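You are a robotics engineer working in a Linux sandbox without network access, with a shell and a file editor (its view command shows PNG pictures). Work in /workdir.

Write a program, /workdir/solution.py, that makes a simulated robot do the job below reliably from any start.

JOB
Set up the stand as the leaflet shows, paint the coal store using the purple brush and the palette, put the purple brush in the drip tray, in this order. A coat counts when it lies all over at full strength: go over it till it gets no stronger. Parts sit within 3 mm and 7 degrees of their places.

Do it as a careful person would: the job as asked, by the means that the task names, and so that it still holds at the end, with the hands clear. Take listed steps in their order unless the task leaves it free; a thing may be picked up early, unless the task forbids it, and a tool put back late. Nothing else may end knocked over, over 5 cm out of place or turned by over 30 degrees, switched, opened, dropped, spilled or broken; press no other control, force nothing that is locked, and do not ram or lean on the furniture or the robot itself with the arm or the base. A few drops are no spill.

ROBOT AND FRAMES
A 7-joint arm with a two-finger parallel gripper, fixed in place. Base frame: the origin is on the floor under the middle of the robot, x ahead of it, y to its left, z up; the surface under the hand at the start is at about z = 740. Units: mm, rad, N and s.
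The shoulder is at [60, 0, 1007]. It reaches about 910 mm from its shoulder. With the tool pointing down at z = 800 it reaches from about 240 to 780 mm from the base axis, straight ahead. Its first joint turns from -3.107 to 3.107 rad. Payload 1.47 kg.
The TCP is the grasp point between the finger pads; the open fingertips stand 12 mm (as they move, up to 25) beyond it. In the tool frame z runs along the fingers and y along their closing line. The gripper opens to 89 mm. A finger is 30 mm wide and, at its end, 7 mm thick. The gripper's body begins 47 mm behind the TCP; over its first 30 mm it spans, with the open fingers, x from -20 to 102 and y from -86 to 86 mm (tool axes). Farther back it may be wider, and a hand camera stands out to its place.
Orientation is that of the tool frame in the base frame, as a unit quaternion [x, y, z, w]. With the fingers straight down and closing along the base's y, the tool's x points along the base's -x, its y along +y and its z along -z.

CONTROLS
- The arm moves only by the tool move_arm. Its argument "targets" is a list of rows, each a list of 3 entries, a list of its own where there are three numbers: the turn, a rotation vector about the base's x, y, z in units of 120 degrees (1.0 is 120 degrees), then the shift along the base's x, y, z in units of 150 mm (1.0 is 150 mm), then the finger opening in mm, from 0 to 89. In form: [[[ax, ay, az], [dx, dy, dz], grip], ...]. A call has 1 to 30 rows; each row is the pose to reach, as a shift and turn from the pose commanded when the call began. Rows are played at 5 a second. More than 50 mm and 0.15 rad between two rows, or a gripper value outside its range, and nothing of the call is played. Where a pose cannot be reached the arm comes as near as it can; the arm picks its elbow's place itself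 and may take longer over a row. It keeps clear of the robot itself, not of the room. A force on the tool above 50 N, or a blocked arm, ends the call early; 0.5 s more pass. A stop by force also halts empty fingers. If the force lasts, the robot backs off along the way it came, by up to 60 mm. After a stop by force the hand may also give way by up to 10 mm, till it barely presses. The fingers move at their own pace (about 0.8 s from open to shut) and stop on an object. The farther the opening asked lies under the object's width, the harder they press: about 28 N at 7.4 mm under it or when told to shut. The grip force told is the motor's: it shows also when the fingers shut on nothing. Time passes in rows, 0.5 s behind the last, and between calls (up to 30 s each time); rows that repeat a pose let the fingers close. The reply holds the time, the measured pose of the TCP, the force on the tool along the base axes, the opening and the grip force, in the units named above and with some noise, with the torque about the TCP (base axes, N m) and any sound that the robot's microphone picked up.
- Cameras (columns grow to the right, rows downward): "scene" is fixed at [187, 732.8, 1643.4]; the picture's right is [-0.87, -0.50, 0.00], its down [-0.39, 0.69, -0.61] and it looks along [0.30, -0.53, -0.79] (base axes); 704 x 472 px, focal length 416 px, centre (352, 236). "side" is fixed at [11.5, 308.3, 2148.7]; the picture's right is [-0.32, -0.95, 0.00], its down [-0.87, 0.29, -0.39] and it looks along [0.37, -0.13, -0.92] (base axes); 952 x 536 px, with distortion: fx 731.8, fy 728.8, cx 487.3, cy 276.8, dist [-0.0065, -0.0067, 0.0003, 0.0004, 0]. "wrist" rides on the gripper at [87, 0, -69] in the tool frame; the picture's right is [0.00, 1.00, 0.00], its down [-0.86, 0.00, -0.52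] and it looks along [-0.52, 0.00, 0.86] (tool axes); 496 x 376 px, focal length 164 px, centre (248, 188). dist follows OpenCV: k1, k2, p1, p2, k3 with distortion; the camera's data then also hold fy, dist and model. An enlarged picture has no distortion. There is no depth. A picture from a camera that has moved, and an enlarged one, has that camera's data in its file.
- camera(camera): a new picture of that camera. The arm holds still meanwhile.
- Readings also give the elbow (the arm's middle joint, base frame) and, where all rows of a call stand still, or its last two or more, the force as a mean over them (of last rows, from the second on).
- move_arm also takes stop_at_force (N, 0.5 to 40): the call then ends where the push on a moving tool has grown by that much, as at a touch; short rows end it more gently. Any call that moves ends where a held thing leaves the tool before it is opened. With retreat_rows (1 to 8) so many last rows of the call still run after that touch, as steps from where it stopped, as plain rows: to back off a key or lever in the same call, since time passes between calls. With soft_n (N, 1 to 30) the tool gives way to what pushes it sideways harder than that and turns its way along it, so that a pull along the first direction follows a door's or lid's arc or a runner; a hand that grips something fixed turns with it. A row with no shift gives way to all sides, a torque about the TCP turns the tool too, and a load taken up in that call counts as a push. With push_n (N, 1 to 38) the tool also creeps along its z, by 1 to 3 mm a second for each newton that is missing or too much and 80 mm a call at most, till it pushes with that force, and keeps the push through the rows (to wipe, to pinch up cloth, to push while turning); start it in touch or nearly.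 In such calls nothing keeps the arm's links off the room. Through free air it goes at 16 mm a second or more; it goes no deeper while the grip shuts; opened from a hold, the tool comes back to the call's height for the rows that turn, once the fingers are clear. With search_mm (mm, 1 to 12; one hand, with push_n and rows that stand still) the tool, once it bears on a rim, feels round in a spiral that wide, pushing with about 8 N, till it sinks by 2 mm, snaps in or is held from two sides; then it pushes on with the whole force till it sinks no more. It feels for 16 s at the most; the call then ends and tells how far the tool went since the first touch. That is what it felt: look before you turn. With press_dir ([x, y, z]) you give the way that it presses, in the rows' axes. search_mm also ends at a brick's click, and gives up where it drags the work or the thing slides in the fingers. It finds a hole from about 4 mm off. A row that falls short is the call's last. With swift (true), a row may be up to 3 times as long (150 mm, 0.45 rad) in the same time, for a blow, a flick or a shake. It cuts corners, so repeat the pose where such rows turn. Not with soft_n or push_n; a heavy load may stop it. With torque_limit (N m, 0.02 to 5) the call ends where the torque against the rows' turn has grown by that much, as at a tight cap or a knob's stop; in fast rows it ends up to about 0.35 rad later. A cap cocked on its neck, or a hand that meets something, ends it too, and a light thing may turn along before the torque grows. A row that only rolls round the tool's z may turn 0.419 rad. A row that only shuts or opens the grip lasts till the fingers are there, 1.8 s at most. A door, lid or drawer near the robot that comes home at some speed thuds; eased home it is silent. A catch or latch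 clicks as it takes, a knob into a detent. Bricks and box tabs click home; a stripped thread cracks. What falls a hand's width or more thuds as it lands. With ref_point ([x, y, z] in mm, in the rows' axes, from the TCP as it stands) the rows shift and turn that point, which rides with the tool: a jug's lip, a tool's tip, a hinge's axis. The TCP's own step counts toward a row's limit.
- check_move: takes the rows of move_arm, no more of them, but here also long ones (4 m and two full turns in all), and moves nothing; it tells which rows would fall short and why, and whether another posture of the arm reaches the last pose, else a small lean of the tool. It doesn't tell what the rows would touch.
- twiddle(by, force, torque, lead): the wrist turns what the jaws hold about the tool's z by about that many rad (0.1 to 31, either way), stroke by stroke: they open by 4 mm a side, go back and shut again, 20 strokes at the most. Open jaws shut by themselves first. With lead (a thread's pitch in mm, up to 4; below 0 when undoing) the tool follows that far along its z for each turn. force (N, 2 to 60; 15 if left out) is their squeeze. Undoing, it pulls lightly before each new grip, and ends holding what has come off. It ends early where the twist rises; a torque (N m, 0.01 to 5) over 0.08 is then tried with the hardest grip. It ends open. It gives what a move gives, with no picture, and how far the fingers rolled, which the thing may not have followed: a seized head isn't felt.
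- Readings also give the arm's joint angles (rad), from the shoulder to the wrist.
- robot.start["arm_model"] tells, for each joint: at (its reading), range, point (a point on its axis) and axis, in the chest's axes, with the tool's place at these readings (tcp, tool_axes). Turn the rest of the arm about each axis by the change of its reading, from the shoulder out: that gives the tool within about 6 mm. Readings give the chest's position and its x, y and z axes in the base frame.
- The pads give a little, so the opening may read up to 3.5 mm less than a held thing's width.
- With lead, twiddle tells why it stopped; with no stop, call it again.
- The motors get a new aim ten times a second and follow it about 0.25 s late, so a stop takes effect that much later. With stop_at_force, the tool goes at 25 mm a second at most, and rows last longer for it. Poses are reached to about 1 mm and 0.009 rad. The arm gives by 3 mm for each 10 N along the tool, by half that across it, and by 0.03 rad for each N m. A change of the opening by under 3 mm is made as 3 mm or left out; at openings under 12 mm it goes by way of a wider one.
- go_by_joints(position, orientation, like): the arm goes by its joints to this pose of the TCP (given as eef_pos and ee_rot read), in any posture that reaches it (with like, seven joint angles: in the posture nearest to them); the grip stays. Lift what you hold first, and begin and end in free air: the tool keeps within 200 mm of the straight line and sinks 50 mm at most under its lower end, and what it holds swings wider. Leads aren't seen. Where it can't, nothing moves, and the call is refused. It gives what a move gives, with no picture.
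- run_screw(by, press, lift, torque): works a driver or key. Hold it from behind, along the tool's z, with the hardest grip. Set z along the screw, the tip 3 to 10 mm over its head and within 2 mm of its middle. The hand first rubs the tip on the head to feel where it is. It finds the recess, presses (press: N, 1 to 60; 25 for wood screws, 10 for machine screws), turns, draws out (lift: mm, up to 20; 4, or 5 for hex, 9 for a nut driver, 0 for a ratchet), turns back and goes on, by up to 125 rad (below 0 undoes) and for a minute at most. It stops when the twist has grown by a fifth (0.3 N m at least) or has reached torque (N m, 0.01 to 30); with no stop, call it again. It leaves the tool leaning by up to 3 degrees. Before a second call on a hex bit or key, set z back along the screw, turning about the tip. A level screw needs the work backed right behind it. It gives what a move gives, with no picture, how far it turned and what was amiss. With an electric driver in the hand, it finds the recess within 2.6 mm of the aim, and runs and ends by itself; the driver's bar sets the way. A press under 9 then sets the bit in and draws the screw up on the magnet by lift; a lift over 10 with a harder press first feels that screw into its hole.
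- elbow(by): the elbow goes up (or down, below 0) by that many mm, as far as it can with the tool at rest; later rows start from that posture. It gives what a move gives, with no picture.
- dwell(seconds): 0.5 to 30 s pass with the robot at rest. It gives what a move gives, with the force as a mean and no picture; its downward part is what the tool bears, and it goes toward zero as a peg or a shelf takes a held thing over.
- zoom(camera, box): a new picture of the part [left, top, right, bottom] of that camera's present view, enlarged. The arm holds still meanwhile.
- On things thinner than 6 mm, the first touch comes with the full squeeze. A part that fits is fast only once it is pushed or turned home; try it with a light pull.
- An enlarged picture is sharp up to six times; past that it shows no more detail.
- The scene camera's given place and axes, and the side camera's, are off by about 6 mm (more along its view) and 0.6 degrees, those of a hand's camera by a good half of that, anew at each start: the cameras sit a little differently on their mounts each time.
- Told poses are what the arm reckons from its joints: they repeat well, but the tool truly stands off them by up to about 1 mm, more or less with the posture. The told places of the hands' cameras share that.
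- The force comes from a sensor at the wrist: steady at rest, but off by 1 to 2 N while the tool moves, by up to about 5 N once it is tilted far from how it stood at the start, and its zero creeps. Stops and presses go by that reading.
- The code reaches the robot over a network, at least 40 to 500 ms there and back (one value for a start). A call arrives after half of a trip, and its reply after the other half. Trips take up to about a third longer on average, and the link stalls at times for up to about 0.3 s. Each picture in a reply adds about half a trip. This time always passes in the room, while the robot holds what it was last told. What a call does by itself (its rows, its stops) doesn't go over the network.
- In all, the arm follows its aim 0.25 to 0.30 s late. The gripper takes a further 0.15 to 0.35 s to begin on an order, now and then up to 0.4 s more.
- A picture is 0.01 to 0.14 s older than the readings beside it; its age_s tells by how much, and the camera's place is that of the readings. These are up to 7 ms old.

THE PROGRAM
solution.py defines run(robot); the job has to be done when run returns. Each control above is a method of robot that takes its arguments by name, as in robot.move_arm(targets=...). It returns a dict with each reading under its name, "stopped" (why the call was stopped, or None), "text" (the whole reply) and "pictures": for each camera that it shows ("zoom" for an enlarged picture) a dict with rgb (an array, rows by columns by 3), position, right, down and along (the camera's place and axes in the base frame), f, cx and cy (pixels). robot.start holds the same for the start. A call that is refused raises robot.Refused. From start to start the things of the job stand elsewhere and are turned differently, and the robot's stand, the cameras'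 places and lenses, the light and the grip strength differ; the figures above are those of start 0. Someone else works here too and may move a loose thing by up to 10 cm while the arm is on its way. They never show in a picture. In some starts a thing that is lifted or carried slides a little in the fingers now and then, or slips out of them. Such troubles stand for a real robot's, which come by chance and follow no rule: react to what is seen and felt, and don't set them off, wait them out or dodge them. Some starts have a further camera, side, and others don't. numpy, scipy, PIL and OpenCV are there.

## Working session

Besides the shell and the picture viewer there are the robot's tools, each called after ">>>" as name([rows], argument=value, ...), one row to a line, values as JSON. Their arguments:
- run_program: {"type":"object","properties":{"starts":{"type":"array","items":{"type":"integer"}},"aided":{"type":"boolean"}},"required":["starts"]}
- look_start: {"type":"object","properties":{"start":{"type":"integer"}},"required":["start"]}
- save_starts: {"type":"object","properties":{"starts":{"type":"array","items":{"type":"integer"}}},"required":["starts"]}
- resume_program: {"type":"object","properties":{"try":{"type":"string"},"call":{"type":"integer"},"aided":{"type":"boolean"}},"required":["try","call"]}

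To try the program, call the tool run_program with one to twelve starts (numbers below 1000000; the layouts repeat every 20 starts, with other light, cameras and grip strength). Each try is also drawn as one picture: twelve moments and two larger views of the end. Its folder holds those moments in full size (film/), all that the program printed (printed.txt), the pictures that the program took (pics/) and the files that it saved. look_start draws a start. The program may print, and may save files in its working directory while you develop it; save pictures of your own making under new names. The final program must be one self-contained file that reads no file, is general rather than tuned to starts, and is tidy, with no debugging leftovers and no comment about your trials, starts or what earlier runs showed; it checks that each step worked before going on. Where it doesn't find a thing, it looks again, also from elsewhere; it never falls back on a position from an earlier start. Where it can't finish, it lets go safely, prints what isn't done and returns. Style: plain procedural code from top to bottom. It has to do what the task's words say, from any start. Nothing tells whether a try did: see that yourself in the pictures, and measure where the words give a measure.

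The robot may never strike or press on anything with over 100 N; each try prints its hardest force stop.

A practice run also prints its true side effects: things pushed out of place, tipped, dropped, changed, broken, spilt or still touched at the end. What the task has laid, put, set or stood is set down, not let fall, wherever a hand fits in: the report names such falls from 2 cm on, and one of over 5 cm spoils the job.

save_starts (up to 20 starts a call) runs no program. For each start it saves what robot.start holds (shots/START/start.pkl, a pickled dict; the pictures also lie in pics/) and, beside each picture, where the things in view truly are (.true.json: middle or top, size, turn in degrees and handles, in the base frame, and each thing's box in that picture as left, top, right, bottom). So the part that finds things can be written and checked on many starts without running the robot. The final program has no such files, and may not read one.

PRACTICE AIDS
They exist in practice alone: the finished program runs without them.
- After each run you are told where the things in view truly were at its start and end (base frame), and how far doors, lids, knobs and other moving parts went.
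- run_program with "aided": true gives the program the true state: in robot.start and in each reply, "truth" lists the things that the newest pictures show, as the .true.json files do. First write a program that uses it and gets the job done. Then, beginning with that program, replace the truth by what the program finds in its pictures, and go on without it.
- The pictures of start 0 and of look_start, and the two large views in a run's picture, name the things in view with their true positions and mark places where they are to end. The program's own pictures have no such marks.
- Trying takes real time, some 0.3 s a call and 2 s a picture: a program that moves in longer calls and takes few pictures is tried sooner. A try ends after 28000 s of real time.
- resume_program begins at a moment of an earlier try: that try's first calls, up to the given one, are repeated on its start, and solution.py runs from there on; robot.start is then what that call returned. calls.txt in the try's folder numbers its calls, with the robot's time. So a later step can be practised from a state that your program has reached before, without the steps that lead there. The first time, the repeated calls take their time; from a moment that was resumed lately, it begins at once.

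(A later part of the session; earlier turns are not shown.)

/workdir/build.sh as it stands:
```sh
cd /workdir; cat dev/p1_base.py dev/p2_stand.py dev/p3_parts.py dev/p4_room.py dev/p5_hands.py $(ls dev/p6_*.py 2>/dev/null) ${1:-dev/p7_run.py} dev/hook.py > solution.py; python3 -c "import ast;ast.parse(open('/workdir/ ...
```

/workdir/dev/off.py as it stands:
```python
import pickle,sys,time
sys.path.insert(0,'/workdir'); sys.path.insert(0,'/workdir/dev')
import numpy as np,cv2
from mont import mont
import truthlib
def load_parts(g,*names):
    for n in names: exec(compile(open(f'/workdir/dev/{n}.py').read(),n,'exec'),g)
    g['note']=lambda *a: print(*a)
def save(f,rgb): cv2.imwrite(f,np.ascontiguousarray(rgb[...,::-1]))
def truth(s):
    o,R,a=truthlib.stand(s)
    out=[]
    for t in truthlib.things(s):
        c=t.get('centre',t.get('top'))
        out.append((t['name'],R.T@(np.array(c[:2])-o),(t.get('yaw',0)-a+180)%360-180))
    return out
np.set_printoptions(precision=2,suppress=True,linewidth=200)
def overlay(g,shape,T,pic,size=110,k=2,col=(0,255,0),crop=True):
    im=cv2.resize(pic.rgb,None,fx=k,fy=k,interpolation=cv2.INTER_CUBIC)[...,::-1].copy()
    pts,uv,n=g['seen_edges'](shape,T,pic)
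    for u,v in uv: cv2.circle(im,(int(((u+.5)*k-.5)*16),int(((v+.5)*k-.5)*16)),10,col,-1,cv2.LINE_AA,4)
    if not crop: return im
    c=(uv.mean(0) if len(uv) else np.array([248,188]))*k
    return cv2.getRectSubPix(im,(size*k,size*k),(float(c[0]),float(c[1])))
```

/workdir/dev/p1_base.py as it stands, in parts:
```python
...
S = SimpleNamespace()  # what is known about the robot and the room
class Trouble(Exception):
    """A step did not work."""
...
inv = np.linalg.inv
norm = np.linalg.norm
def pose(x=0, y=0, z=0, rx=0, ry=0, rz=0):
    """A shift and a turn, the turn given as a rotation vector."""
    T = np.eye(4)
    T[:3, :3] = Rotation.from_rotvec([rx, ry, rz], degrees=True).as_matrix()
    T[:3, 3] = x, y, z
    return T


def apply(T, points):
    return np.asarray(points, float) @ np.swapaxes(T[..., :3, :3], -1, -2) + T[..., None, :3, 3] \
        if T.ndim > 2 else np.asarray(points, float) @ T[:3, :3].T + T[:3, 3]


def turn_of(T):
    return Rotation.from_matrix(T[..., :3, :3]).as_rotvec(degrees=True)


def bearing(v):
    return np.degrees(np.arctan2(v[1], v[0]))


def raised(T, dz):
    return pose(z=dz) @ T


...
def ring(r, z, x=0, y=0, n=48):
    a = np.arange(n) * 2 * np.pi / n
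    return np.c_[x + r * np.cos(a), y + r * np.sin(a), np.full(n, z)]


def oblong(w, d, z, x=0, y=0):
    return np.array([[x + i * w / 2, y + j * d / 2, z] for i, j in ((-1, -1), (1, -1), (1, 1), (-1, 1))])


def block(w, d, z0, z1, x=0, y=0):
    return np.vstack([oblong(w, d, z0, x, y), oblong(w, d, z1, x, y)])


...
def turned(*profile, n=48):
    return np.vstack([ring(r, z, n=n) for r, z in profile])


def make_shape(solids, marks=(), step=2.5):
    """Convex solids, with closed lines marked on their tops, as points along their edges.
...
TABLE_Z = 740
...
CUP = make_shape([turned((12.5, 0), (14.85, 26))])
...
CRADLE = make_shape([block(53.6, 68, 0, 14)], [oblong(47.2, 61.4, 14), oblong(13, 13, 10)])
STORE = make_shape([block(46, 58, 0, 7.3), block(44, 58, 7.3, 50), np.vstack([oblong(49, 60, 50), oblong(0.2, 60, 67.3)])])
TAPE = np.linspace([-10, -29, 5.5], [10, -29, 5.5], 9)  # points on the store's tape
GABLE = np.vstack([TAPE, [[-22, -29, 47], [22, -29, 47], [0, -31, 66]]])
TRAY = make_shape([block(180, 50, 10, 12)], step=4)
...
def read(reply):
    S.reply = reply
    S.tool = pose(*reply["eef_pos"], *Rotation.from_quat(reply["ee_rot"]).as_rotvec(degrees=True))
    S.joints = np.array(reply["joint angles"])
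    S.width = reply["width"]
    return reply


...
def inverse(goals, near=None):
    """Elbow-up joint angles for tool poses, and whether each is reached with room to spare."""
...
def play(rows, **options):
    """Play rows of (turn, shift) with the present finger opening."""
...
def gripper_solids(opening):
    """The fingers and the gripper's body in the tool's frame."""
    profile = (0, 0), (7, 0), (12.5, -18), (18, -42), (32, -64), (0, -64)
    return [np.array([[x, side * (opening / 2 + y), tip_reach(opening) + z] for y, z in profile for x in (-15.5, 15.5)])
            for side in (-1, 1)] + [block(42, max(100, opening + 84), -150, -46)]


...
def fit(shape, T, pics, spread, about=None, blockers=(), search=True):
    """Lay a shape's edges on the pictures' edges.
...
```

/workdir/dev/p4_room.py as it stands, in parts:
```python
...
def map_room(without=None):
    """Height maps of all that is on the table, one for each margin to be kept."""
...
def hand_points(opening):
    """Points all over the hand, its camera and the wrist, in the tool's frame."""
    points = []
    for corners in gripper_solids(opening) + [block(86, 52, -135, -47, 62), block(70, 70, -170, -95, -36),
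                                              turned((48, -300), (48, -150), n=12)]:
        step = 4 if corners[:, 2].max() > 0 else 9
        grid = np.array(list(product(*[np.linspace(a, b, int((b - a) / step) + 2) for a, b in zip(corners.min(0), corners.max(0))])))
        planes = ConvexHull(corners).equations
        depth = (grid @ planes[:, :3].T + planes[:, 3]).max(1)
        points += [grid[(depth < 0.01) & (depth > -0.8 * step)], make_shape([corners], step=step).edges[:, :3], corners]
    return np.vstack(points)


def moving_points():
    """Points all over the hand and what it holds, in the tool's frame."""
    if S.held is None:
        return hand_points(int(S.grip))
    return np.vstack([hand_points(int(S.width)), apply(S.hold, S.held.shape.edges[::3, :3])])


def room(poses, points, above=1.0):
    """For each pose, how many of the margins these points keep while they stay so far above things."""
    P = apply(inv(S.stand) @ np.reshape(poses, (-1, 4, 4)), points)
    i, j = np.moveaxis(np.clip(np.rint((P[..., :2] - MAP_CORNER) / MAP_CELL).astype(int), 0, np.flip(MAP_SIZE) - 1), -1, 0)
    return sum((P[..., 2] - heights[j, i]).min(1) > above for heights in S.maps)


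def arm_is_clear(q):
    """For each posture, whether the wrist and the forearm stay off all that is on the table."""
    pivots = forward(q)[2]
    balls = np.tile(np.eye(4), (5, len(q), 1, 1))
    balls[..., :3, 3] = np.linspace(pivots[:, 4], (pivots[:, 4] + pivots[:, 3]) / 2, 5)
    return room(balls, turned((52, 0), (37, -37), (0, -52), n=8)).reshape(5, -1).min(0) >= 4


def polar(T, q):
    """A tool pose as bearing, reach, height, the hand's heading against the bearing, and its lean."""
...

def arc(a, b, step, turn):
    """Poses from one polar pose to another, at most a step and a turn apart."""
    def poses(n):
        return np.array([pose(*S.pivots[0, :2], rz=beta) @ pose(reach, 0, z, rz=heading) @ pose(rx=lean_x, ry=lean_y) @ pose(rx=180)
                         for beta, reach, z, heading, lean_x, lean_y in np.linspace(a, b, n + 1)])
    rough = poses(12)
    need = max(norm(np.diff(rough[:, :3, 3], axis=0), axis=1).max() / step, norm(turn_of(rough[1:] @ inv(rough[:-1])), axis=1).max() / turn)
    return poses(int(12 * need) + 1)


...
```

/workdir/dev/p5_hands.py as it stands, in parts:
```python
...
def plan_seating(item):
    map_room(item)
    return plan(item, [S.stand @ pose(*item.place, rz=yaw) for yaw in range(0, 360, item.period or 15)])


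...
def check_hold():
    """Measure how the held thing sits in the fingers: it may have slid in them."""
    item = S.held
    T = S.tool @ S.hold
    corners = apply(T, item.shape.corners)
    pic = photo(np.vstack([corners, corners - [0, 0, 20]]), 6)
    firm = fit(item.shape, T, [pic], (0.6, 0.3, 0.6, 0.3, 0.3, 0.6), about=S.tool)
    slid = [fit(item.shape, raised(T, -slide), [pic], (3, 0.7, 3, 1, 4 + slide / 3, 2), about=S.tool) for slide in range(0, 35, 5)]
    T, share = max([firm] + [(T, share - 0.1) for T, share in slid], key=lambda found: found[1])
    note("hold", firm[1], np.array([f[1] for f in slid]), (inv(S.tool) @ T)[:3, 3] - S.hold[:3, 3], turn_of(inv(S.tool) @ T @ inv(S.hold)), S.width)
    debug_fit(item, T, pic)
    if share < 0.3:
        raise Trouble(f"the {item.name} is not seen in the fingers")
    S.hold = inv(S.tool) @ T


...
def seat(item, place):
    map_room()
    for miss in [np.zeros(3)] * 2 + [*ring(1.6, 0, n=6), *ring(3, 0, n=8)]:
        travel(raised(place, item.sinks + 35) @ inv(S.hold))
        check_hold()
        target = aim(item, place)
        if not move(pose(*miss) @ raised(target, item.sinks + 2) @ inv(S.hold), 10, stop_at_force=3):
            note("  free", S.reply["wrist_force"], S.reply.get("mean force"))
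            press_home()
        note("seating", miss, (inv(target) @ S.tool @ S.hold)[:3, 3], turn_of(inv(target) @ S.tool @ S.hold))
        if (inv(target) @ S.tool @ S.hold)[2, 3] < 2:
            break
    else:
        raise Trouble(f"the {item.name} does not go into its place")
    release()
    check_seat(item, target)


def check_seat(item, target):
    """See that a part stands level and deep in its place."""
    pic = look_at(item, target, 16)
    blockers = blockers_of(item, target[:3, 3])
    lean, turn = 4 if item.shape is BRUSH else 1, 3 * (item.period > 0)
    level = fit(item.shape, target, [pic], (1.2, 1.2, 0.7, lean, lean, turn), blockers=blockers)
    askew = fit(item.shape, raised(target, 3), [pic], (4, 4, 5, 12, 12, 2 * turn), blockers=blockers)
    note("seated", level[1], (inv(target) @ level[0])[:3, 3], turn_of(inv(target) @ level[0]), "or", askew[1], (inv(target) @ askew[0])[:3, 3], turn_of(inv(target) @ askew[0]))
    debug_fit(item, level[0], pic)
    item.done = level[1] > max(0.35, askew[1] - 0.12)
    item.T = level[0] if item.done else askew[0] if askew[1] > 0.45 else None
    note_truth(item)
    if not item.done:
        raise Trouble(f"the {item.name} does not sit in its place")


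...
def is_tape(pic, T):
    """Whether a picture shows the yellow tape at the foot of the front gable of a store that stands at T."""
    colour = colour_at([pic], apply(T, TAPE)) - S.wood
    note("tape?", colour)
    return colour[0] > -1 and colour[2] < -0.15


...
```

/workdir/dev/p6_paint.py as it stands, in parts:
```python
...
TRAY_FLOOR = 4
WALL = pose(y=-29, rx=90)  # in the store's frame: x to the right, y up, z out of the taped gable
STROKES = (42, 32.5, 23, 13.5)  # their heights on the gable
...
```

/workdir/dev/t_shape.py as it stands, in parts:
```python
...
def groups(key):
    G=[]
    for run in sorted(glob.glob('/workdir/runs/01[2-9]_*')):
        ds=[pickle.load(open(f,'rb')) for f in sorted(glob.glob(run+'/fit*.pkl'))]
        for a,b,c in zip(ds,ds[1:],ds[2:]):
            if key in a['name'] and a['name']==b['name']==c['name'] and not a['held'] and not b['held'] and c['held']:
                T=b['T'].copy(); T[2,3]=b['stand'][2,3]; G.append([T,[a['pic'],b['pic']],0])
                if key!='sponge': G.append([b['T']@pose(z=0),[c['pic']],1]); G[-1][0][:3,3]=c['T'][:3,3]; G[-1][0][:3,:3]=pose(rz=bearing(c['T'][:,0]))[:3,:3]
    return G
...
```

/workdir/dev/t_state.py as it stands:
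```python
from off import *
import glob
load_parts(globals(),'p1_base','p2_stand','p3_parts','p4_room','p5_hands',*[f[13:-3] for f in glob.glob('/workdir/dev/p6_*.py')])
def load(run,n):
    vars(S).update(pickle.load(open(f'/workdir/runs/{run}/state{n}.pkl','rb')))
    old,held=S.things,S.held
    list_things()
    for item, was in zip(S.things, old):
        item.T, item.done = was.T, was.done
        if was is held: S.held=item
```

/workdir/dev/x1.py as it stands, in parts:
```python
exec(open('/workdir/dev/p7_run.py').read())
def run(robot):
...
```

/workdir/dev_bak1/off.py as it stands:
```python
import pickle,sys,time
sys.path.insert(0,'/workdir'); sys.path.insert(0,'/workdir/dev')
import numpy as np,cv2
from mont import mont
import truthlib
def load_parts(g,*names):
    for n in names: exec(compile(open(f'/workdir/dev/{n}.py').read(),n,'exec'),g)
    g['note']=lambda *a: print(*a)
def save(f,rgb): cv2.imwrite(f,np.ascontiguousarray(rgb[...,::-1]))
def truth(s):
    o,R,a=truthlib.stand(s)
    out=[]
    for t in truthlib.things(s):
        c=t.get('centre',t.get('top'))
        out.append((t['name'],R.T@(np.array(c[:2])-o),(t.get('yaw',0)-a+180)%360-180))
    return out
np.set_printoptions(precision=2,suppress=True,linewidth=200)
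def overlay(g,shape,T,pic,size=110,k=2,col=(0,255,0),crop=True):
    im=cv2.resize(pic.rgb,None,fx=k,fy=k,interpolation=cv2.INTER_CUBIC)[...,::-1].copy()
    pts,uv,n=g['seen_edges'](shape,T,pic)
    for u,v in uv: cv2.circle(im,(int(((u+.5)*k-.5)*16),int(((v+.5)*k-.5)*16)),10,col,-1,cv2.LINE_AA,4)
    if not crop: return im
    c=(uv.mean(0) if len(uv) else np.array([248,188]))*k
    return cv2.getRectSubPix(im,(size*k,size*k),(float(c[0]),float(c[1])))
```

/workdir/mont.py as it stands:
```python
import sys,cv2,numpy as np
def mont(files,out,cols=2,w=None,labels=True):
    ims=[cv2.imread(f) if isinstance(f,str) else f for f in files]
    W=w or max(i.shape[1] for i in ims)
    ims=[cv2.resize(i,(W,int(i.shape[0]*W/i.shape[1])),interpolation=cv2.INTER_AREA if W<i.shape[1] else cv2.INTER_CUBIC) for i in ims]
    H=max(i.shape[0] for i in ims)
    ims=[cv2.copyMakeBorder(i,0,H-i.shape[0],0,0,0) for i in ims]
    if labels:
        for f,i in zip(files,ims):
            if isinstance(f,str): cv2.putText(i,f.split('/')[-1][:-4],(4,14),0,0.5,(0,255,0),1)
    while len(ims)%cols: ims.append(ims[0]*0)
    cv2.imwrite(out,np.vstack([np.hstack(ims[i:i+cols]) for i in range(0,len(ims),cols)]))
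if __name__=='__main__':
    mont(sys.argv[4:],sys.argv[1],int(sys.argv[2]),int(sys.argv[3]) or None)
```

View /workdir/tmp_m.png

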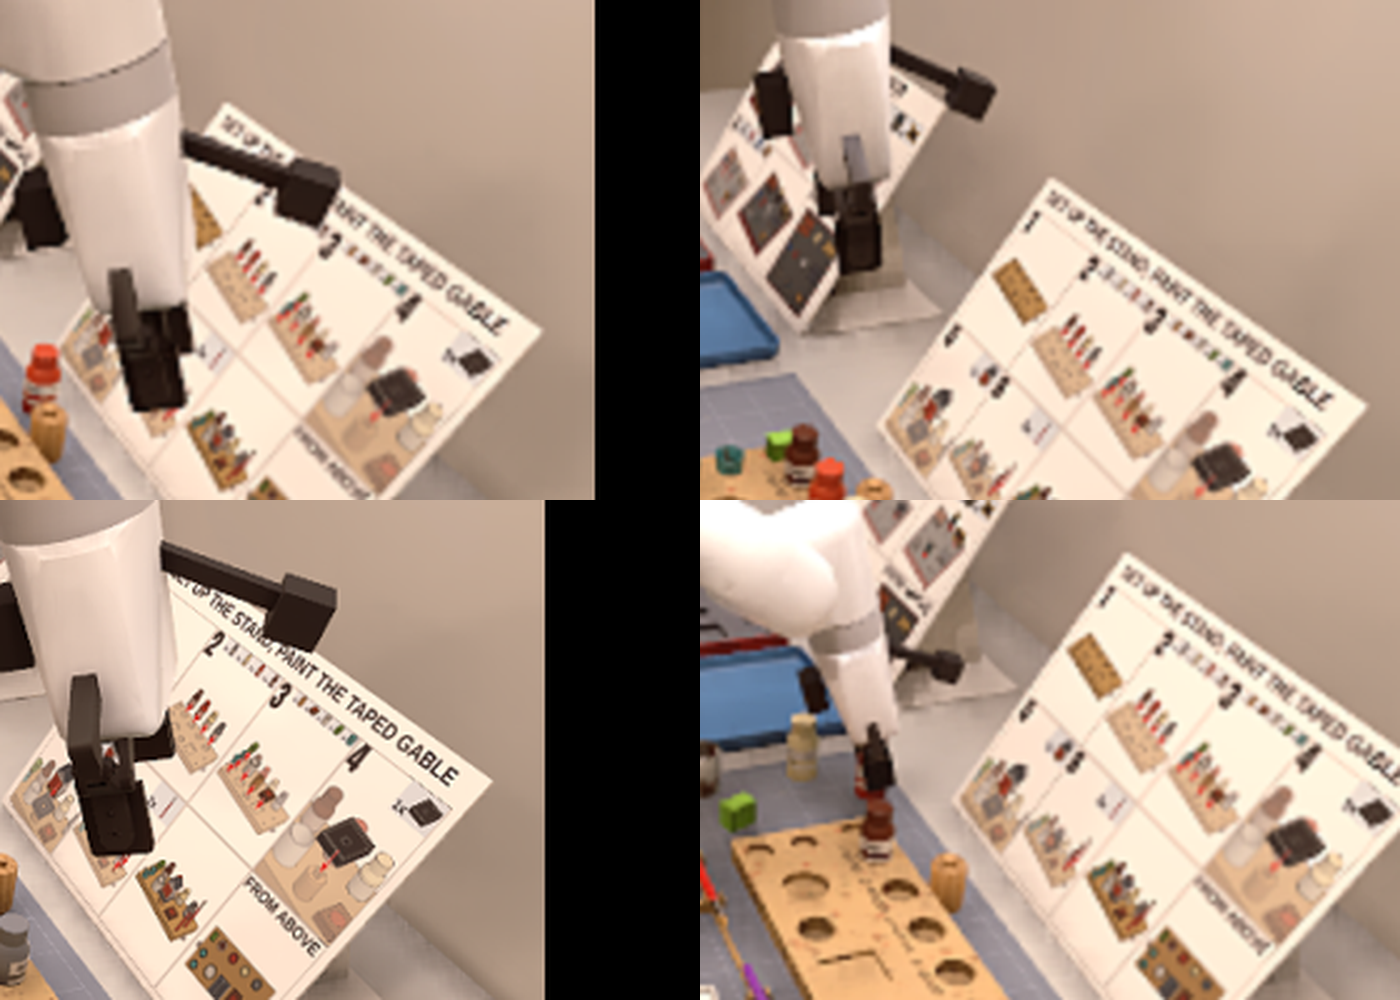

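```bash
cd /workdir; for r in runs/017_* runs/024_*; do echo $r; awk '/CHECKPOINT/{name=$4" "$5; n=0} /\] hold/{if(n==0){h=$0}} /seating/{if(n==0){sub(/\[[0-9. ]*\] \[[^]]*\] \[[^]]*\] [0-9.]*$/,"&",h); split(h,a,"]"); split($0,b,"]"); printf "%-12s %s %s] %s] | %s]\n", name, a[2], a[3], a[4], b[3]}; n++}' $r/log.txt | sed 's/hold //' | awk '{gsub(/ +/," "); print}' | cut -c1-130; done | python3 -c "
import sys,re
for l in sys.stdin:
    m=re.match(r'(.*?) ([0-9.]+) \[([^\[]*)\[(.*?)\] \[(.*?)\] \| \[(.*?)\]',l)
    if not m: print(l.strip()); continue
    sl=list(map(float,m[3].split())); d=list(map(float,m[4].split())); t=list(map(float,m[5].split()))
    if max(sl)-0.1>float(m[2]): print('  ',m[1],m[2],max(sl),d,t,'| seat',m[6])
"; python3 mont.py tmp_m.png 3 600 runs/024_start1/fit06[0-3]_coal_store.jpg runs/024_start3/$(ls runs/024_start3 | grep jpg | grep store | sed -n 4p) runs/024_start18/fit063_coal_store.jpg
```

```text
runs/017_start0
   thimble cup 0.41 0.81 [-1.17, -0.15, 1.02] [0.17, 1.58, 0.01] | seat  0.39 -0.31 -0.47
   thimble cup 0.4 0.77 [-0.93, -0.1, 1.02] [0.13, 1.57, -0.02] | seat -0.62 -0.63 -0.62
   coal store 0.54 0.73 [-3.46, -0.13, 5.4] [0.08, 0.92, -0.15] | seat  0.09 0.12 -1.87
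runs/017_start15
   thimble cup 0.5 0.74 [-0.3, -0.38, 0.22] [0.28, 1.68, 0.0] | seat  0.17 -0. 13.09
   palette 0.8 0.94 [0.44, -0.31, -0.81] [0.09, -0.72, 0.5] | seat 0.44 0.26 0.47
runs/024_start1
   thimble cup 0.4 0.82 [-1.05, -0.03, 1.0] [0.13, 1.76, 0.01] | seat -1.14 0.52 -0.28
   palette 0.18 0.92 [-0.73, -0.24, 4.2] [1.08, 0.22, -0.53] | seat -0.05 -0.59 1.21
   coal store 0.59 0.72 [0.16, -0.02, -1.96] [0.09, -1.14, 0.1] | seat -0.07 0.06 2.32
runs/024_start11
runs/024_start15
   thimble cup 0.54 0.75 [-0.96, -0.5, 0.48] [0.24, 1.53, 0.0] | seat -0.3 -1.05 -0.38
   thimble cup 0.46 0.7 [0.03, -0.31, -2.04] [-0.11, -1.63, -0.24] | seat -0.4 0.79 0.11
runs/024_start18
   sponge 0.31 0.73 [0.95, 0.02, -0.03] [0.0, 2.52, 0.08] | seat -0.02 -0.68 -0.37
   thimble cup 0.48 0.77 [-1.05, 0.02, 0.54] [0.09, 1.66, -0.02] | seat  0.01 -0.63 0.04
   thimble cup 0.38 0.77 [-0.84, 0.21, 1.02] [-0.13, 1.6, 0.0] | seat -0.62 -0.24 -0.34
   palette 0.81 0.97 [-0.25, 0.07, -0.31] [-0.01, -0.74, -0.17] | seat -0.09 0. 0.62
runs/024_start3
   thimble cup 0.52 0.79 [-1.12, -0.25, 0.74] [0.19, 1.66, -0.02] | seat -1.3 -0.07 -0.16
   palette 0.82 0.94 [0.87, 0.02, -0.1] [0.1, -0.6, -0.12] | seat -0.35 0.47 0.36
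   coal store 0.45 0.61 [-0.08, -0.04, -1.64] [-0.06, -1.47, 0.16] | seat  0.45 -0.16 2.27
runs/024_start5
   thimble cup 0.56 0.79 [-1.08, -0.1, 0.52] [-0.01, 1.39, 0.02] | seat -1.43 0.19 -0.62
   palette 0.85 0.97 [0.21, -0.23, -0.09] [-0.02, -0.6, 0.49] | seat -0.06 -0.26 0.63
```

View /workdir/tmp_m.png

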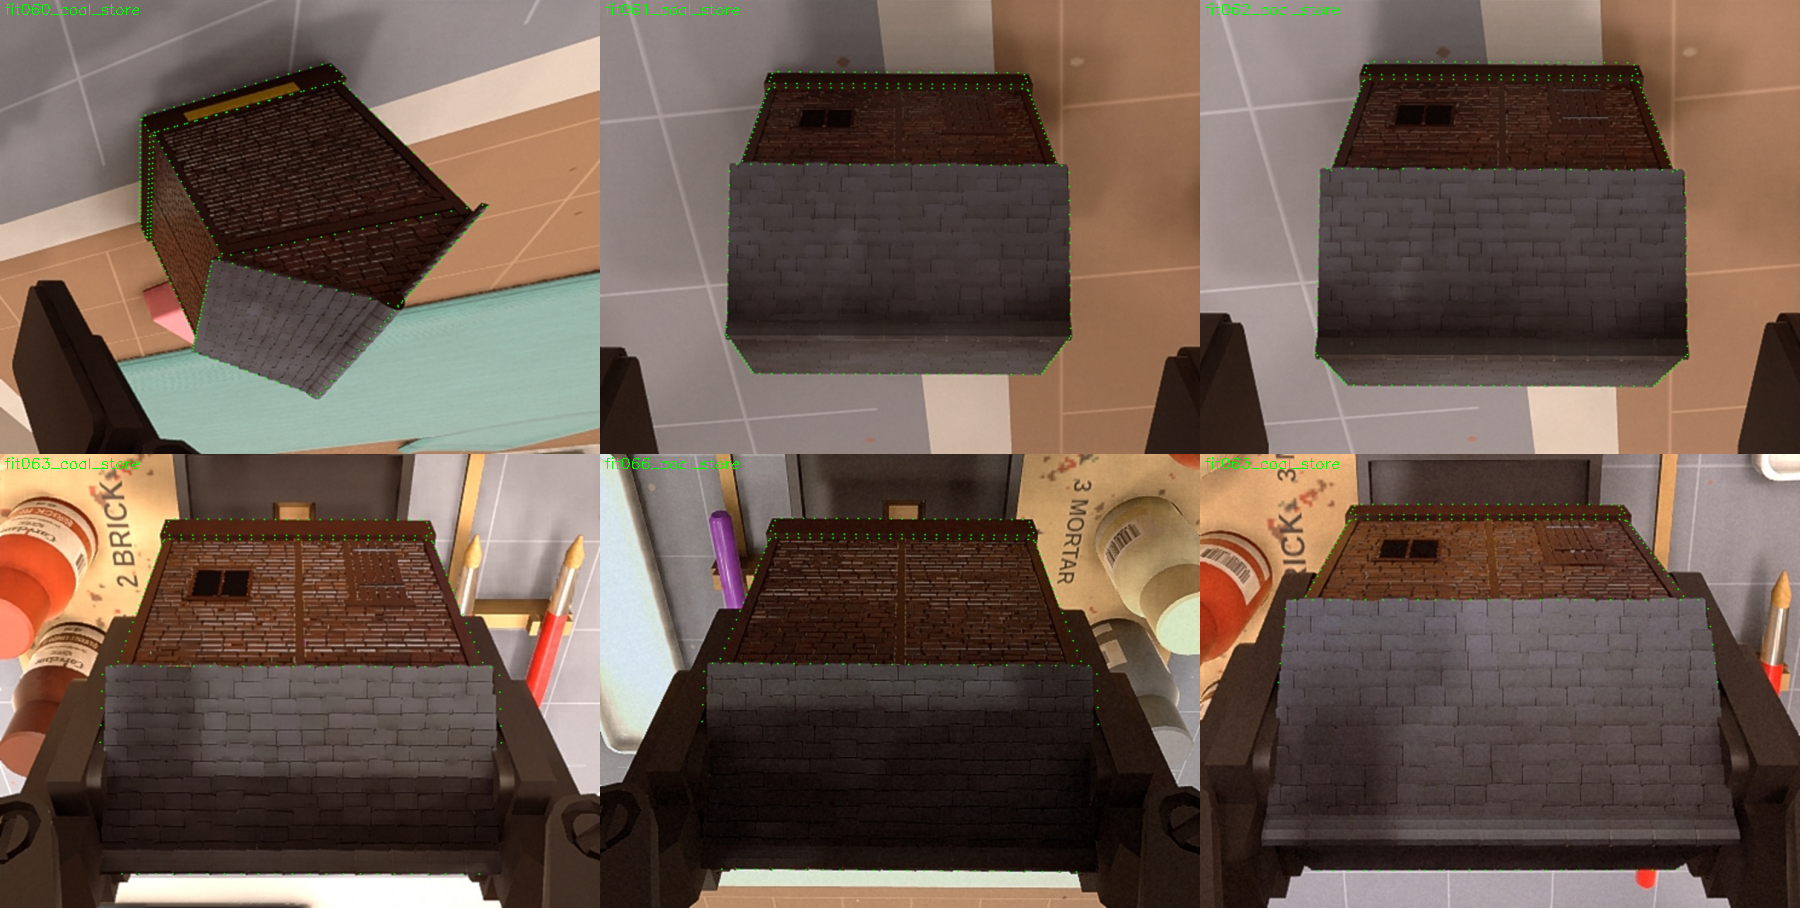

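```bash
cd /workdir; ls runs/024_start15 | grep jpg | grep cup; python3 mont.py tmp_m.png 3 600 $(ls runs/024_start15/*cup.jpg | sed -n '2,4p;6,8p')
```

```text
fit028_thimble_cup.jpg
fit029_thimble_cup.jpg
fit030_thimble_cup.jpg
fit032_thimble_cup.jpg
fit033_thimble_cup.jpg
fit034_thimble_cup.jpg
fit035_thimble_cup.jpg
fit037_thimble_cup.jpg
```

View /workdir/tmp_m.png

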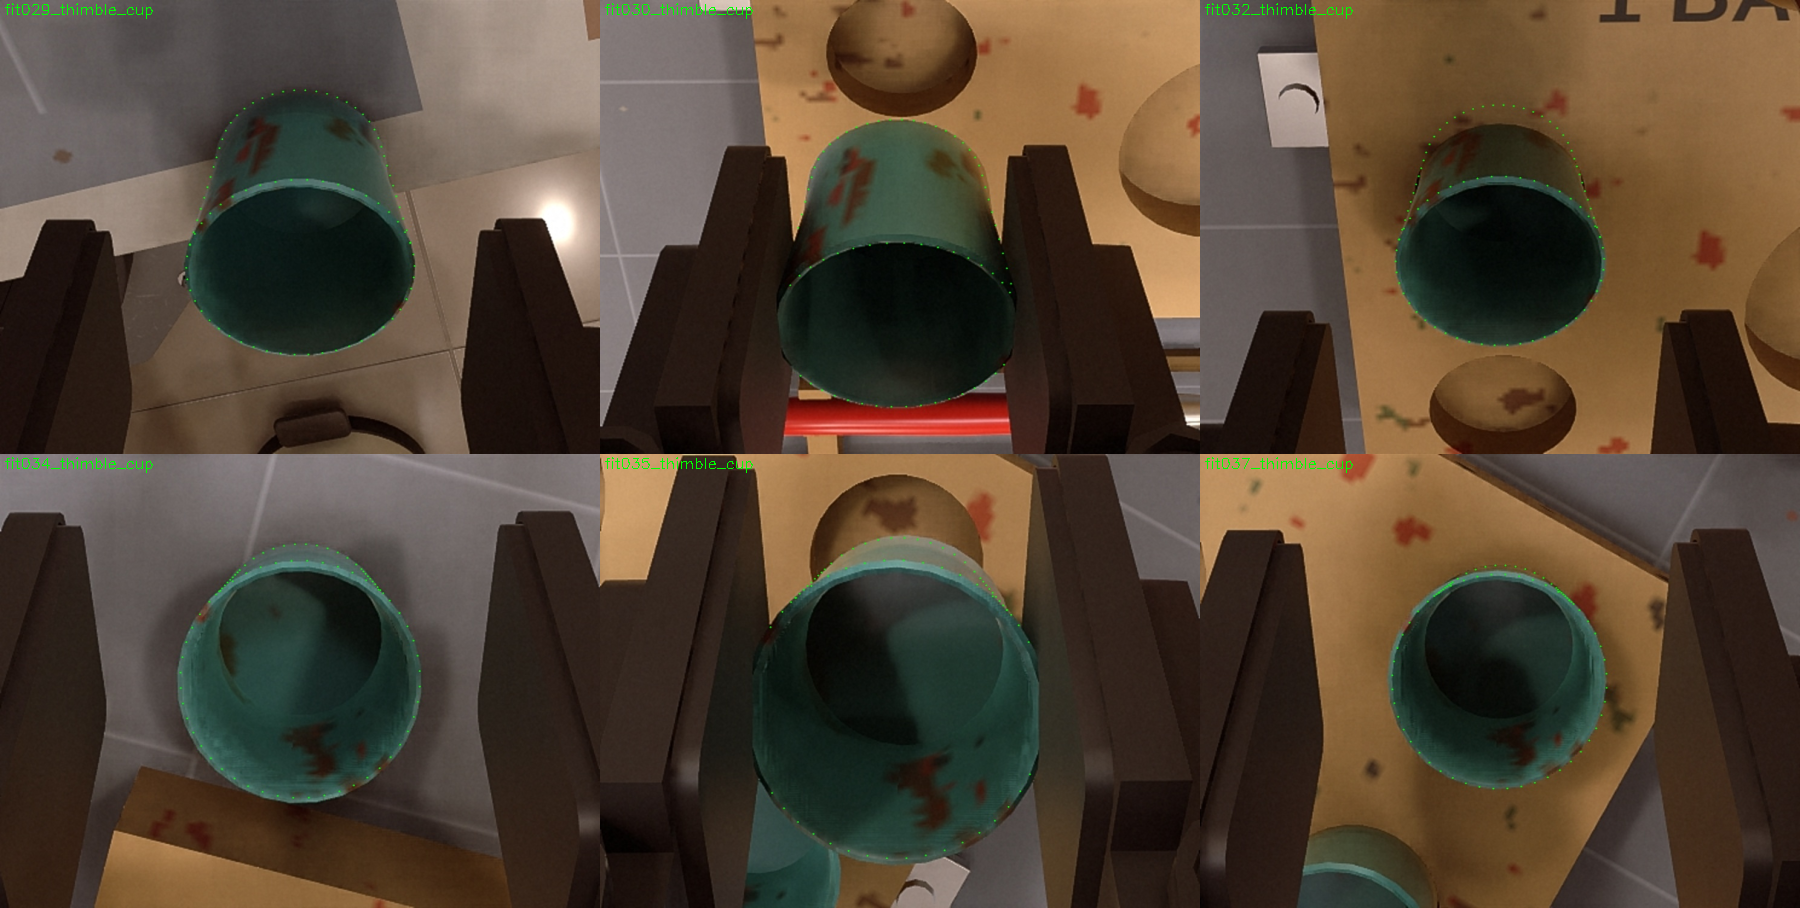

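```bash
cd /workdir/dev; sed -i "s#/workdir/runs/01\[2-9\]_\*#/workdir/runs/0[12][4-9]_*#" t_shape.py; time python3 t_shape.py cup store sponge palette cradle beaker
```

```text
cup 40 {'r0': np.float64(12.63), 'r1': np.float64(14.93), 'top': np.float64(26.01), 'ri': np.float64(14.35)} share 0.56 z [-0.    0.    0.    0.01  0.02 -0.02  0.02  0.02  0.    0.01  0.   -0.    0.03 -0.01 -0.01  0.01 -0.   -0.03 -0.05  0.  ]
store 22 {'w0': np.float64(46.28), 'd0': np.float64(60.12), 'z0': np.float64(7.0), 'w': np.float64(43.32), 'd': np.float64(59.07), 'we': np.float64(49.48), 'de': np.float64(59.99), 'ze': np.float64(49.3), 'zr': np.float64(67.35)} share 0.71 z [ 0.07  0.02 -0.02  0.    0.04  0.    0.07  0.   -0.03 -0.04 -0.  ]
sponge 10 {'w': np.float64(20.09), 'd': np.float64(32.06), 'top': np.float64(29.99), 'c0': np.float64(1.58), 'c1': np.float64(1.63)} share 0.83 z [ 0.05 -0.05 -0.    0.02 -0.01  0.08 -0.08  0.04 -0.06 -0.08]
palette 18 {'w': np.float64(42.02), 'd': np.float64(52.02), 'top': np.float64(16.02), 'c0': np.float64(1.34), 'r': np.float64(12.91), 'zb': np.float64(18.01)} share 0.8 z [ 0.05  0.09  0.01  0.09 -0.01  0.09  0.02 -0.07 -0.13]
cradle 12 {'w': np.float64(53.57), 'd': np.float64(67.81), 'top': np.float64(13.88), 'wi': np.float64(47.12), 'di': np.float64(61.22), 'h': np.float64(13.02), 'zf': np.float64(9.88)} share 0.92 z [-0.05 -0.03 -0.12 -0.12 -0.07 -0.22]
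beaker 14 {'c0': np.float64(1.57), 'r': np.float64(22.01), 'top': np.float64(47.98), 'ri': np.float64(18.94), 'c1': np.float64(-0.0)} share 0.89 z [ 0.02  0.08 -0.02 -0.01  0.01  0.03 -0.19]
real	0m14.305s
user	0m17.373s
sys	0m1.092s
```

```bash
cd /workdir/dev; cat > t_hold.py <<'EOF'
from t_state import *
def groups(key):
    G=[]
    for run in sorted(glob.glob('/workdir/runs/0[12][4-9]_*')):
        ds=[pickle.load(open(f,'rb')) for f in sorted(glob.glob(run+'/fit*.pkl'))]
        for a,b,c in zip(ds,ds[1:],ds[2:]):
            if key in a['name'] and a['name']==b['name']==c['name'] and not a['held'] and not b['held'] and c['held']: G.append((run[-11:],a,b,c))
    return G
def test(key,shape):
    out=[]
    for run,a,b,c in groups(key):
        T,sh=fit(shape,b['T'],[a['pic'],b['pic']],(3,3,.7,0,0,4*(key=='store')))
        H=c['T'].copy()
        # upright version of the held pose
        tool=c['pic'].tool
        up=pose(rz=bearing(H[:,0])); piv=tool[:3,3]
        R=up[:3,:3]@H[:3,:3].T; H0=pose(*piv)@np.block([[R,np.zeros((3,1))],[np.zeros((1,3)),1]])@pose(*-piv)@H
        s=max([fit(shape,raised(H0,-k),[c['pic']],(3,.7,3,1,4,2),about=tool) for k in (0,3,-3)],key=lambda f:f[1])
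        out.append((sh,s[1],*turn_of(inv(tool)@s[0]@inv(up)@tool)[1:2], (tool[2,3]-s[0][2,3]), norm((tool-s[0])[:2,3])))
    return np.array(out)
for name,shape in dict(old=CUP,both=make_shape([turned((12.6,0),(15,26))],[ring(14.1,26)]),mid=make_shape([turned((12.6,0),(14.6,26))]),both2=make_shape([turned((12.6,0),(14.95,26))],[ring(14.3,26)])).items():
    o=test('cup',shape); print(name,np.median(o,0),o[:,2].round(1))
for name,shape in dict(old=STORE,new=make_shape([block(46.2, 60, 0, 7), block(43.4, 59, 7, 49.3), np.vstack([oblong(49.5, 60, 49.3), oblong(0.2, 60, 67.35)])])).items():
    o=test('store',shape); print(name,np.median(o,0),'\n',o.T)
EOF
python3 t_hold.py
```

```text
old [ 0.66  0.76  1.58 35.89  1.01] [ 1.9 -0.9  1.3  1.2  1.8  1.6  1.4  1.9  0.   1.5  2.1  1.5 -1.3  1.7  1.6  1.9  1.8  1.7 -0.2 -0.7]
both [ 0.52  0.58 -0.42 35.66  1.39] [-0.4 -0.4 -0.8 -0.3 -0.7 -0.8 -0.8 -0.7 -2.5  1.1 -0.1 -0.1 -1.3  0.2 -0.8  0.2 -0.2 -0.4 -0.2 -2.9]
mid [ 0.53  0.76  0.75 35.53  1.05] [ 1.   0.6  0.6  0.7  0.9  0.8  0.6  0.9 -0.9  0.7  1.   0.7 -2.2  0.9  0.8  1.1  1.   0.8 -1.1 -1.4]
both2 [ 0.57  0.56  1.08 35.62  0.75] [ 0.9  0.9  1.   0.8  1.2  1.6  1.1  1.4  0.1  1.5  1.1  1.1 -1.2  1.6  1.3  1.4  1.   1.5 -0.1 -0.6]
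old [ 0.62  0.68 -1.07 43.48  0.5 ] 
 [[ 0.67  0.62  0.6   0.68  0.67  0.41  0.81  0.49  0.61  0.57  0.67]
 [ 0.63  0.69  0.72  0.71  0.75  0.66  0.77  0.68  0.61  0.64  0.68]
 [-1.33 -1.21  0.83 -1.07  1.21  4.05 -0.3  -0.89 -1.4  -1.57 -1.27]
 [42.57 42.91 50.38 43.38 51.29 43.8  44.97 44.29 42.8  43.14 43.48]
 [ 1.18  0.44  4.05  0.69  3.08  3.16  0.18  0.39  0.32  0.27  0.5 ]]
new [ 0.79  0.79  0.   44.53  0.7 ] 
 [[ 0.81  0.81  0.79  0.83  0.86  0.44  0.93  0.62  0.79  0.78  0.77]
 [ 0.78  0.8   0.85  0.92  0.75  0.75  0.95  0.78  0.79  0.82  0.79]
 [-0.15 -0.08  2.15  0.    2.41  5.34  0.15  0.18 -0.28 -0.44 -0.16]
 [43.61 43.83 51.52 44.35 52.38 44.73 44.58 45.17 43.85 44.18 44.53]
 [ 0.7   0.24  4.43  0.38  3.49  2.85  0.1   0.06  0.81  0.73  0.54]]
```

```bash
cd /workdir/dev; cat > t_x.py <<'EOF'
from t_state import *
load('024_start15',210)
note=lambda *a:print(*a)
d=pickle.load(open('/workdir/runs/024_start15/fit037.pkl','rb'))
cup=S.parts[6]; cup.T=d['T']
S.tool=raised(d['pic'].tool,45); S.grip=43; S.width=43
S.joints=inverse(S.tool,np.array([1.03,1.11,-0.44,0.77,0.12,1.76,2.57]))[0][0]; print(inverse(S.tool,S.joints))
w=plan_seating(cup); map_room()
goal=raised(cup.T@w.grip,60); q=inverse(goal)[0][0]; print(q)
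ends = polar(S.tool, S.joints), polar(goal, q); print(ends)
points=moving_points()
for height, reach in product(np.arange(min(ends[0][2], ends[1][2]), TABLE_Z + 280, 45), (1000, 780, 700, 620)):
    a, b = (np.r_[p[0], min(p[1], reach), max(p[2], height), p[3:]] for p in ends)
    up, down = (np.r_[p[:2], top[2] if p[1] <= reach else min(top[2], p[2] + 60), p[3:]] for p, top in zip(ends, (a, b)))
    stops = ends[0], up, a, b, down, ends[1]
    across = np.vstack([arc(p, r, 12, 6) for p, r in zip(stops[1:4], stops[2:5])])
    postures, ok = inverse(across[::3], np.linspace(S.joints, q, len(across))[::3])
    print(height,reach,room(across, points, 15).min(),ok.astype(int),arm_is_clear(postures).all())
EOF
python3 t_x.py
```

```text
(array([[ 0.88,  1.18, -0.03,  0.5 , -0.23,  1.99,  2.66]]), array([False]))
plan thimble cup 2.255380317082364 tilt 1.0020650101123264e-17 at [-0.    0.   34.72] width 29 place [-126.  -56.   14.] -75.00000000000004
[ 0.76  0.53 -0.    1.66 -0.    0.95 -0.03]
(array([  43.44,  593.2 ,  880.8 , -148.98,    0.86,  -31.51]), array([ 43.48, 593.6 , 849.14,   1.5 ,  -0.04,   0.06]))
849.1354209424793 1000 5 [0 1 1 1 1 1 1 1 1 1 1] True
849.1354209424793 780 5 [0 1 1 1 1 1 1 1 1 1 1] True
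849.1354209424793 700 5 [0 1 1 1 1 1 1 1 1 1 1] True
849.1354209424793 620 5 [0 1 1 1 1 1 1 1 1 1 1] True
894.1354209424793 1000 5 [0 1 1 1 1 1 1 1 1 1 1] True
894.1354209424793 780 5 [0 1 1 1 1 1 1 1 1 1 1] True
894.1354209424793 700 5 [0 1 1 1 1 1 1 1 1 1 1] True
894.1354209424793 620 5 [0 1 1 1 1 1 1 1 1 1 1] True
939.1354209424793 1000 5 [0 0 1 1 1 1 1 1 1 1 1] True
939.1354209424793 780 5 [0 0 1 1 1 1 1 1 1 1 1] True
939.1354209424793 700 5 [0 0 1 1 1 1 1 1 1 1 1] True
939.1354209424793 620 5 [0 0 1 1 1 1 1 1 1 1 1] True
984.1354209424793 1000 5 [0 0 1 1 1 1 1 1 1 1 1] False
984.1354209424793 780 5 [0 0 1 1 1 1 1 1 1 1 1] False
984.1354209424793 700 5 [0 0 1 1 1 1 1 1 1 1 1] False
984.1354209424793 620 5 [0 0 1 1 1 1 1 1 1 1 1] False
```

```bash
cd /workdir; python3 - <<'EOF'
def sub(p,a,b):
    p='/workdir/dev/'+p; s=open(p).read(); assert a in s,(p,a); open(p,'w').write(s.replace(a,b))
sub('p1_base.py',"STORE = make_shape([block(46, 58, 0, 7.3), block(44, 58, 7.3, 50), np.vstack([oblong(49, 60, 50), oblong(0.2, 60, 67.3)])])",
"STORE = make_shape([block(46.2, 60, 0, 7), block(43.4, 59, 7, 49.3), np.vstack([oblong(49.5, 60, 49.3), oblong(0.2, 60, 67.3)])])")
sub('p1_base.py',"np.linspace([-10, -29, 5.5], [10, -29, 5.5], 9)","np.linspace([-10, -30, 5], [10, -30, 5], 9)")
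sub('p1_base.py',"[[-22, -29, 47], [22, -29, 47], [0, -31, 66]]","[[-22, -30, 47], [22, -30, 47], [0, -31, 66]]")
sub('p6_paint.py',"pose(y=-29, rx=90)","pose(y=-29.5, rx=90)")
sub('p5_hands.py',"return colour[0] > -1 and colour[2] < -0.15","return colour[2] < -0.7")
sub('p5_hands.py',"""    T, share = max([firm] + [(T, share - 0.1) for T, share in slid], key=lambda found: found[1])
""","""    T, share = max([firm] + [(U, share - 0.1 - 0.1 * max(0, U[2, 3] - T[2, 3])) for U, share in slid], key=lambda found: found[1])
""")
sub('p5_hands.py',"if (inv(target) @ S.tool @ S.hold)[2, 3] < 2:","if (inv(target) @ S.tool @ S.hold)[2, 3] < 3:")
sub('p5_hands.py',"""    item.done = level[1] > max(0.35, askew[1] - 0.12)
    item.T = level[0] if item.done else askew[0] if askew[1] > 0.45 else None
""","""    T, share = level if level[1] > askew[1] - 0.15 else askew
    error = inv(target) @ T
    item.done = share > 0.35 and error[2, 3] < 3 and norm(turn_of(error)[:2]) < 4 + lean
    item.T = level[0] if item.done else T if share > 0.45 else None
""")
sub('p4_room.py',"""    for corners in gripper_solids(opening) + [block(86, 52, -135, -47, 62), block(70, 70, -170, -95, -36),
                                              turned((48, -300), (48, -150), n=12)]:""",
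"""    camera, wrist = block(86, 52, -135, -47, 62), turned((48, -300), (48, -150), n=12)
    socket = np.vstack([block(70, 70, -170, -95, -36), oblong(42, 70, -46)])
    for corners in gripper_solids(opening) + [camera, socket, wrist]:""")
p='/workdir/dev/p4_room.py'; s=open(p).read()
i=s.index("def arc("); 
s=s[:i]+'''def from_polar(rows):
    return np.array([pose(*S.pivots[0, :2], rz=beta) @ pose(reach, 0, z, rz=heading) @ pose(rx=lean_x, ry=lean_y) @ pose(rx=180)
                     for beta, reach, z, heading, lean_x, lean_y in rows])


def arc(a, b, step, turn):
    """Poses from one polar pose to another, at most a step and a turn apart."""
    rough = from_polar(np.linspace(a, b, 13))
    need = max(norm(np.diff(rough[:, :3, 3], axis=0), axis=1).max() / step, norm(turn_of(rough[1:] @ inv(rough[:-1])), axis=1).max() / turn)
    return from_polar(np.linspace(a, b, int(12 * need) + 2))


def way_up(p, q, height):
    """From a polar pose to a height: straight up as far as the arm gets, then drawn in as far as it has to be."""
    top = np.r_[p[:2], max(p[2], height), p[3:]]
    straight, drawn_in = np.linspace(top, p, 9), np.linspace(top, top - [0, 240, 0, 0, 0, 0], 9)
    ok = inverse(from_polar([*straight, *drawn_in]), q)[1].reshape(2, 9)
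    ok[:, -1] = True
    return straight[ok[0].argmax()], drawn_in[ok[1].argmax()]


def travel(goal, q=None):
    """Go to a pose: up, over all that is in the way, and down. What is held stays as upright as it is."""
    q = inverse(goal)[0][0] if q is None else q
    points = moving_points()
    if S.held is not None:  # it may slide down in the fingers
        points = np.vstack([points, apply(inv(S.tool) @ raised(S.tool @ S.hold, -15), S.held.shape.edges[::3, :3])])
    start, end = polar(S.tool, S.joints), polar(goal, q)
    for height, reach in product(np.arange(min(start[2], end[2]), TABLE_Z + 480, 15), (1000, 640, 560)):
        (up, a), (down, b) = way_up(start, S.joints, height), way_up(end, q, height)
        a[1], b[1] = min(a[1], reach), min(b[1], reach)
        stops = start, up, a, b, down, end
        across = np.vstack([arc(p, r, 12, 6) for p, r in zip(stops[1:4], stops[2:5])])
        if room(across, points, 15).min() >= 4:
            postures, ok = inverse(across[::3], np.linspace(S.joints, q, len(across))[::3])
            if ok[1:].all() and arm_is_clear(postures).all():
                break
    else:
        raise Trouble("there is no free way for the hand")
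    path = []
    for p, r in zip(stops, stops[1:]):
        if abs(p - r).max() > 0.01:
            leg = list(arc(p, r, 40 if S.held is None else 30, 7.5))
            path += leg[1:] + leg[-1:]
    for k in range(0, len(path), 20):
        stopped = play([(turn_of(T @ inv(S.tool)), (T - S.tool)[:3, 3]) for T in path[k:k + 20]])
        if stopped:
            raise Trouble(stopped)
    note("travel", len(path), "rows, height", height - TABLE_Z, "joints", S.joints, "planned", q)
    if norm((goal - S.tool)[:3, 3]) > 5:
        raise Trouble("the hand did not get there")
'''
open(p,'w').write(s)
EOF
cd dev; python3 t_plan.py 0 1 2 3 4 5 6 7 8 9 > /tmp/a.txt & python3 t_plan.py 10 11 12 13 14 15 16 17 18 19 > /tmp/b.txt; wait; cat /tmp/a.txt /tmp/b.txt
```

```text
0 red pot 4.6 t30 s0 fetch 4.1 t30 s0 to [-220.  -40.] then 0.9 | red brush 5.9 t58 s20 fetch 5.8 t58 s20 to [300.   0.] then 1.4 13.6
1 cradle inf fetch 13.7 t45 s12 to [-260.   40.] then 2.3 | red brush 4.6 t58 s20 fetch 4.6 t58 s20 to [260. -80.] then 1.5 | red brush 4.7 t58 s20 fetch 4.6 t58 s20 to [260. -80.] then 1.3 14.2
2 red brush 5.0 t58 s20 fetch 4.9 t58 s20 to [260. -20.] then 1.3 8.1
3 sponge inf fetch 3.4 t15 s0 to [-300. -140.] then 1.8 | cradle 9.3 t15 s0 fetch 3.0 t0 s0 to [-300. -160.] then 2.3 | red brush 4.8 t58 s20 fetch 4.8 t58 s20 to [260. -80.] then 1.6 15.7
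4 red brush 4.9 t58 s20 fetch 4.7 t58 s20 to [260. -40.] then 1.3 9.5
5 red pot 7.9 t15 s0 fetch 2.0 t15 s0 to [-220.  100.] then 5.0 | thimble cup 5.6 t30 s0 fetch 4.2 t30 s0 to [-240.   80.] then 1.8 | handle 7.4 t15 s0 fetch 3.8 t15 s12 to [-260.  -80.] then 1.4 | cradle 7.0 t15 s0 fetch 2.3 t0 s0 to [-280. -140.] then 2.2 | red brush 4.5 t58 s20 fetch 4.8 t58 s20 | red brush 4.7 t58 s20 fetch 4.8 t58 s20 20.6
6 red brush 4.9 t58 s20 fetch 4.7 t58 s20 to [280. -80.] then 1.5 9.4
7 sponge 6.0 t0 s0 fetch 4.7 t0 s12 to [-240.   20.] then 2.1 | coal store 4.9 t15 s0 fetch 3.7 t15 s0 to [280. -40.] then 0.8 | red brush 4.6 t-56 s21 fetch 4.5 t-56 s21 to [260. -80.] then 1.3 | red brush 5.0 t58 s20 fetch 4.8 t58 s20 to [280. -40.] then 1.5 17.2
8 handle 5.5 t15 s0 fetch 4.4 t15 s0 to [-300. -160.] then 1.3 | red brush 4.5 t-56 s21 fetch 4.5 t-56 s21 to [300.  60.] then 1.3 | red brush 7.0 t58 s20 fetch 6.6 t58 s20 to [300. 100.] then 1.5 14.1
9 brown pot 5.1 t-30 s0 fetch 3.8 t0 s12 to [300.  80.] then 0.7 | sponge 4.6 t-15 s0 fetch 4.0 t-15 s0 to [-260. -160.] then 1.7 | palette 4.6 t-15 s0 fetch 3.9 t-15 s0 to [-260. -160.] then 3.2 | red brush 4.5 t-56 s21 fetch 4.4 t-56 s21 to [260.  60.] then 1.2 | red brush 7.0 t58 s20 fetch 6.6 t58 s20 to [300. 100.] then 1.5 17.0
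10 red brush 4.5 t-56 s21 fetch 4.5 t-56 s21 to [300.  60.] then 1.2 | red brush 7.0 t58 s20 fetch 6.6 t58 s20 to [300. 100.] then 1.5 13.2
11 red pot inf fetch 9.7 t30 s24 to [-300. -120.] then 1.6 | palette 13.3 t-15 s0 fetch 6.0 t0 s12 to [-260. -160.] then 3.1 | red brush 4.7 t-48 s20 fetch 4.5 t-48 s20 to [260.  60.] then 1.2 | red brush 7.7 t58 s20 fetch 7.3 t58 s20 to [280. 100.] then 1.6 17.1
12 red brush 4.5 t-56 s21 fetch 4.5 t-56 s21 to [300.  60.] then 1.3 | red brush 7.0 t58 s20 fetch 6.6 t58 s20 to [300. 100.] then 1.5 9.6
13 handle 4.8 t30 s0 fetch 2.9 t30 s0 to [280. -80.] then 1.4 | red brush 4.6 t-56 s21 fetch 4.4 t-56 s21 to [-280. -160.] then 1.2 | red brush 4.8 t58 s20 fetch 4.7 t58 s20 to [280. -80.] then 1.5 16.3
14 red brush 6.0 t58 s20 fetch 5.8 t58 s20 to [280.  20.] then 1.5 8.9
15 thimble cup 8.2 t30 s0 fetch 6.1 t30 s12 to [-280. -120.] then 1.3 | coal store inf fetch 10.9 t66 s24 to [-300. -140.] then 0.9 | red brush 4.6 t58 s20 fetch 4.8 t58 s20 14.0
16 red brush 5.5 t-48 s20 fetch 5.3 t-48 s20 to [300.  20.] then 1.2 | red brush 8.3 t66 s20 fetch 8.1 t66 s20 to [300.  60.] then 1.4 10.9
17 handle 6.3 t15 s0 fetch 5.5 t15 s0 to [-240.   60.] then 1.7 | red brush 4.5 t-56 s21 fetch 4.6 t-56 s21 | red brush 5.1 t58 s20 fetch 4.9 t58 s20 to [260.  20.] then 1.3 13.8
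18 grey pot inf fetch 8.3 t-15 s12 to [-260.   60.] then 0.8 | red brush 4.6 t-56 s21 fetch 4.5 t-56 s21 to [ 280. -140.] then 1.2 | red brush 5.0 t58 s20 fetch 4.8 t58 s20 to [280. -60.] then 1.4 13.8
19 red brush 4.6 t-56 s21 fetch 4.7 t58 s20 | red brush 4.8 t58 s20 fetch 4.7 t58 s20 to [280. -80.] then 1.5 10.9
```

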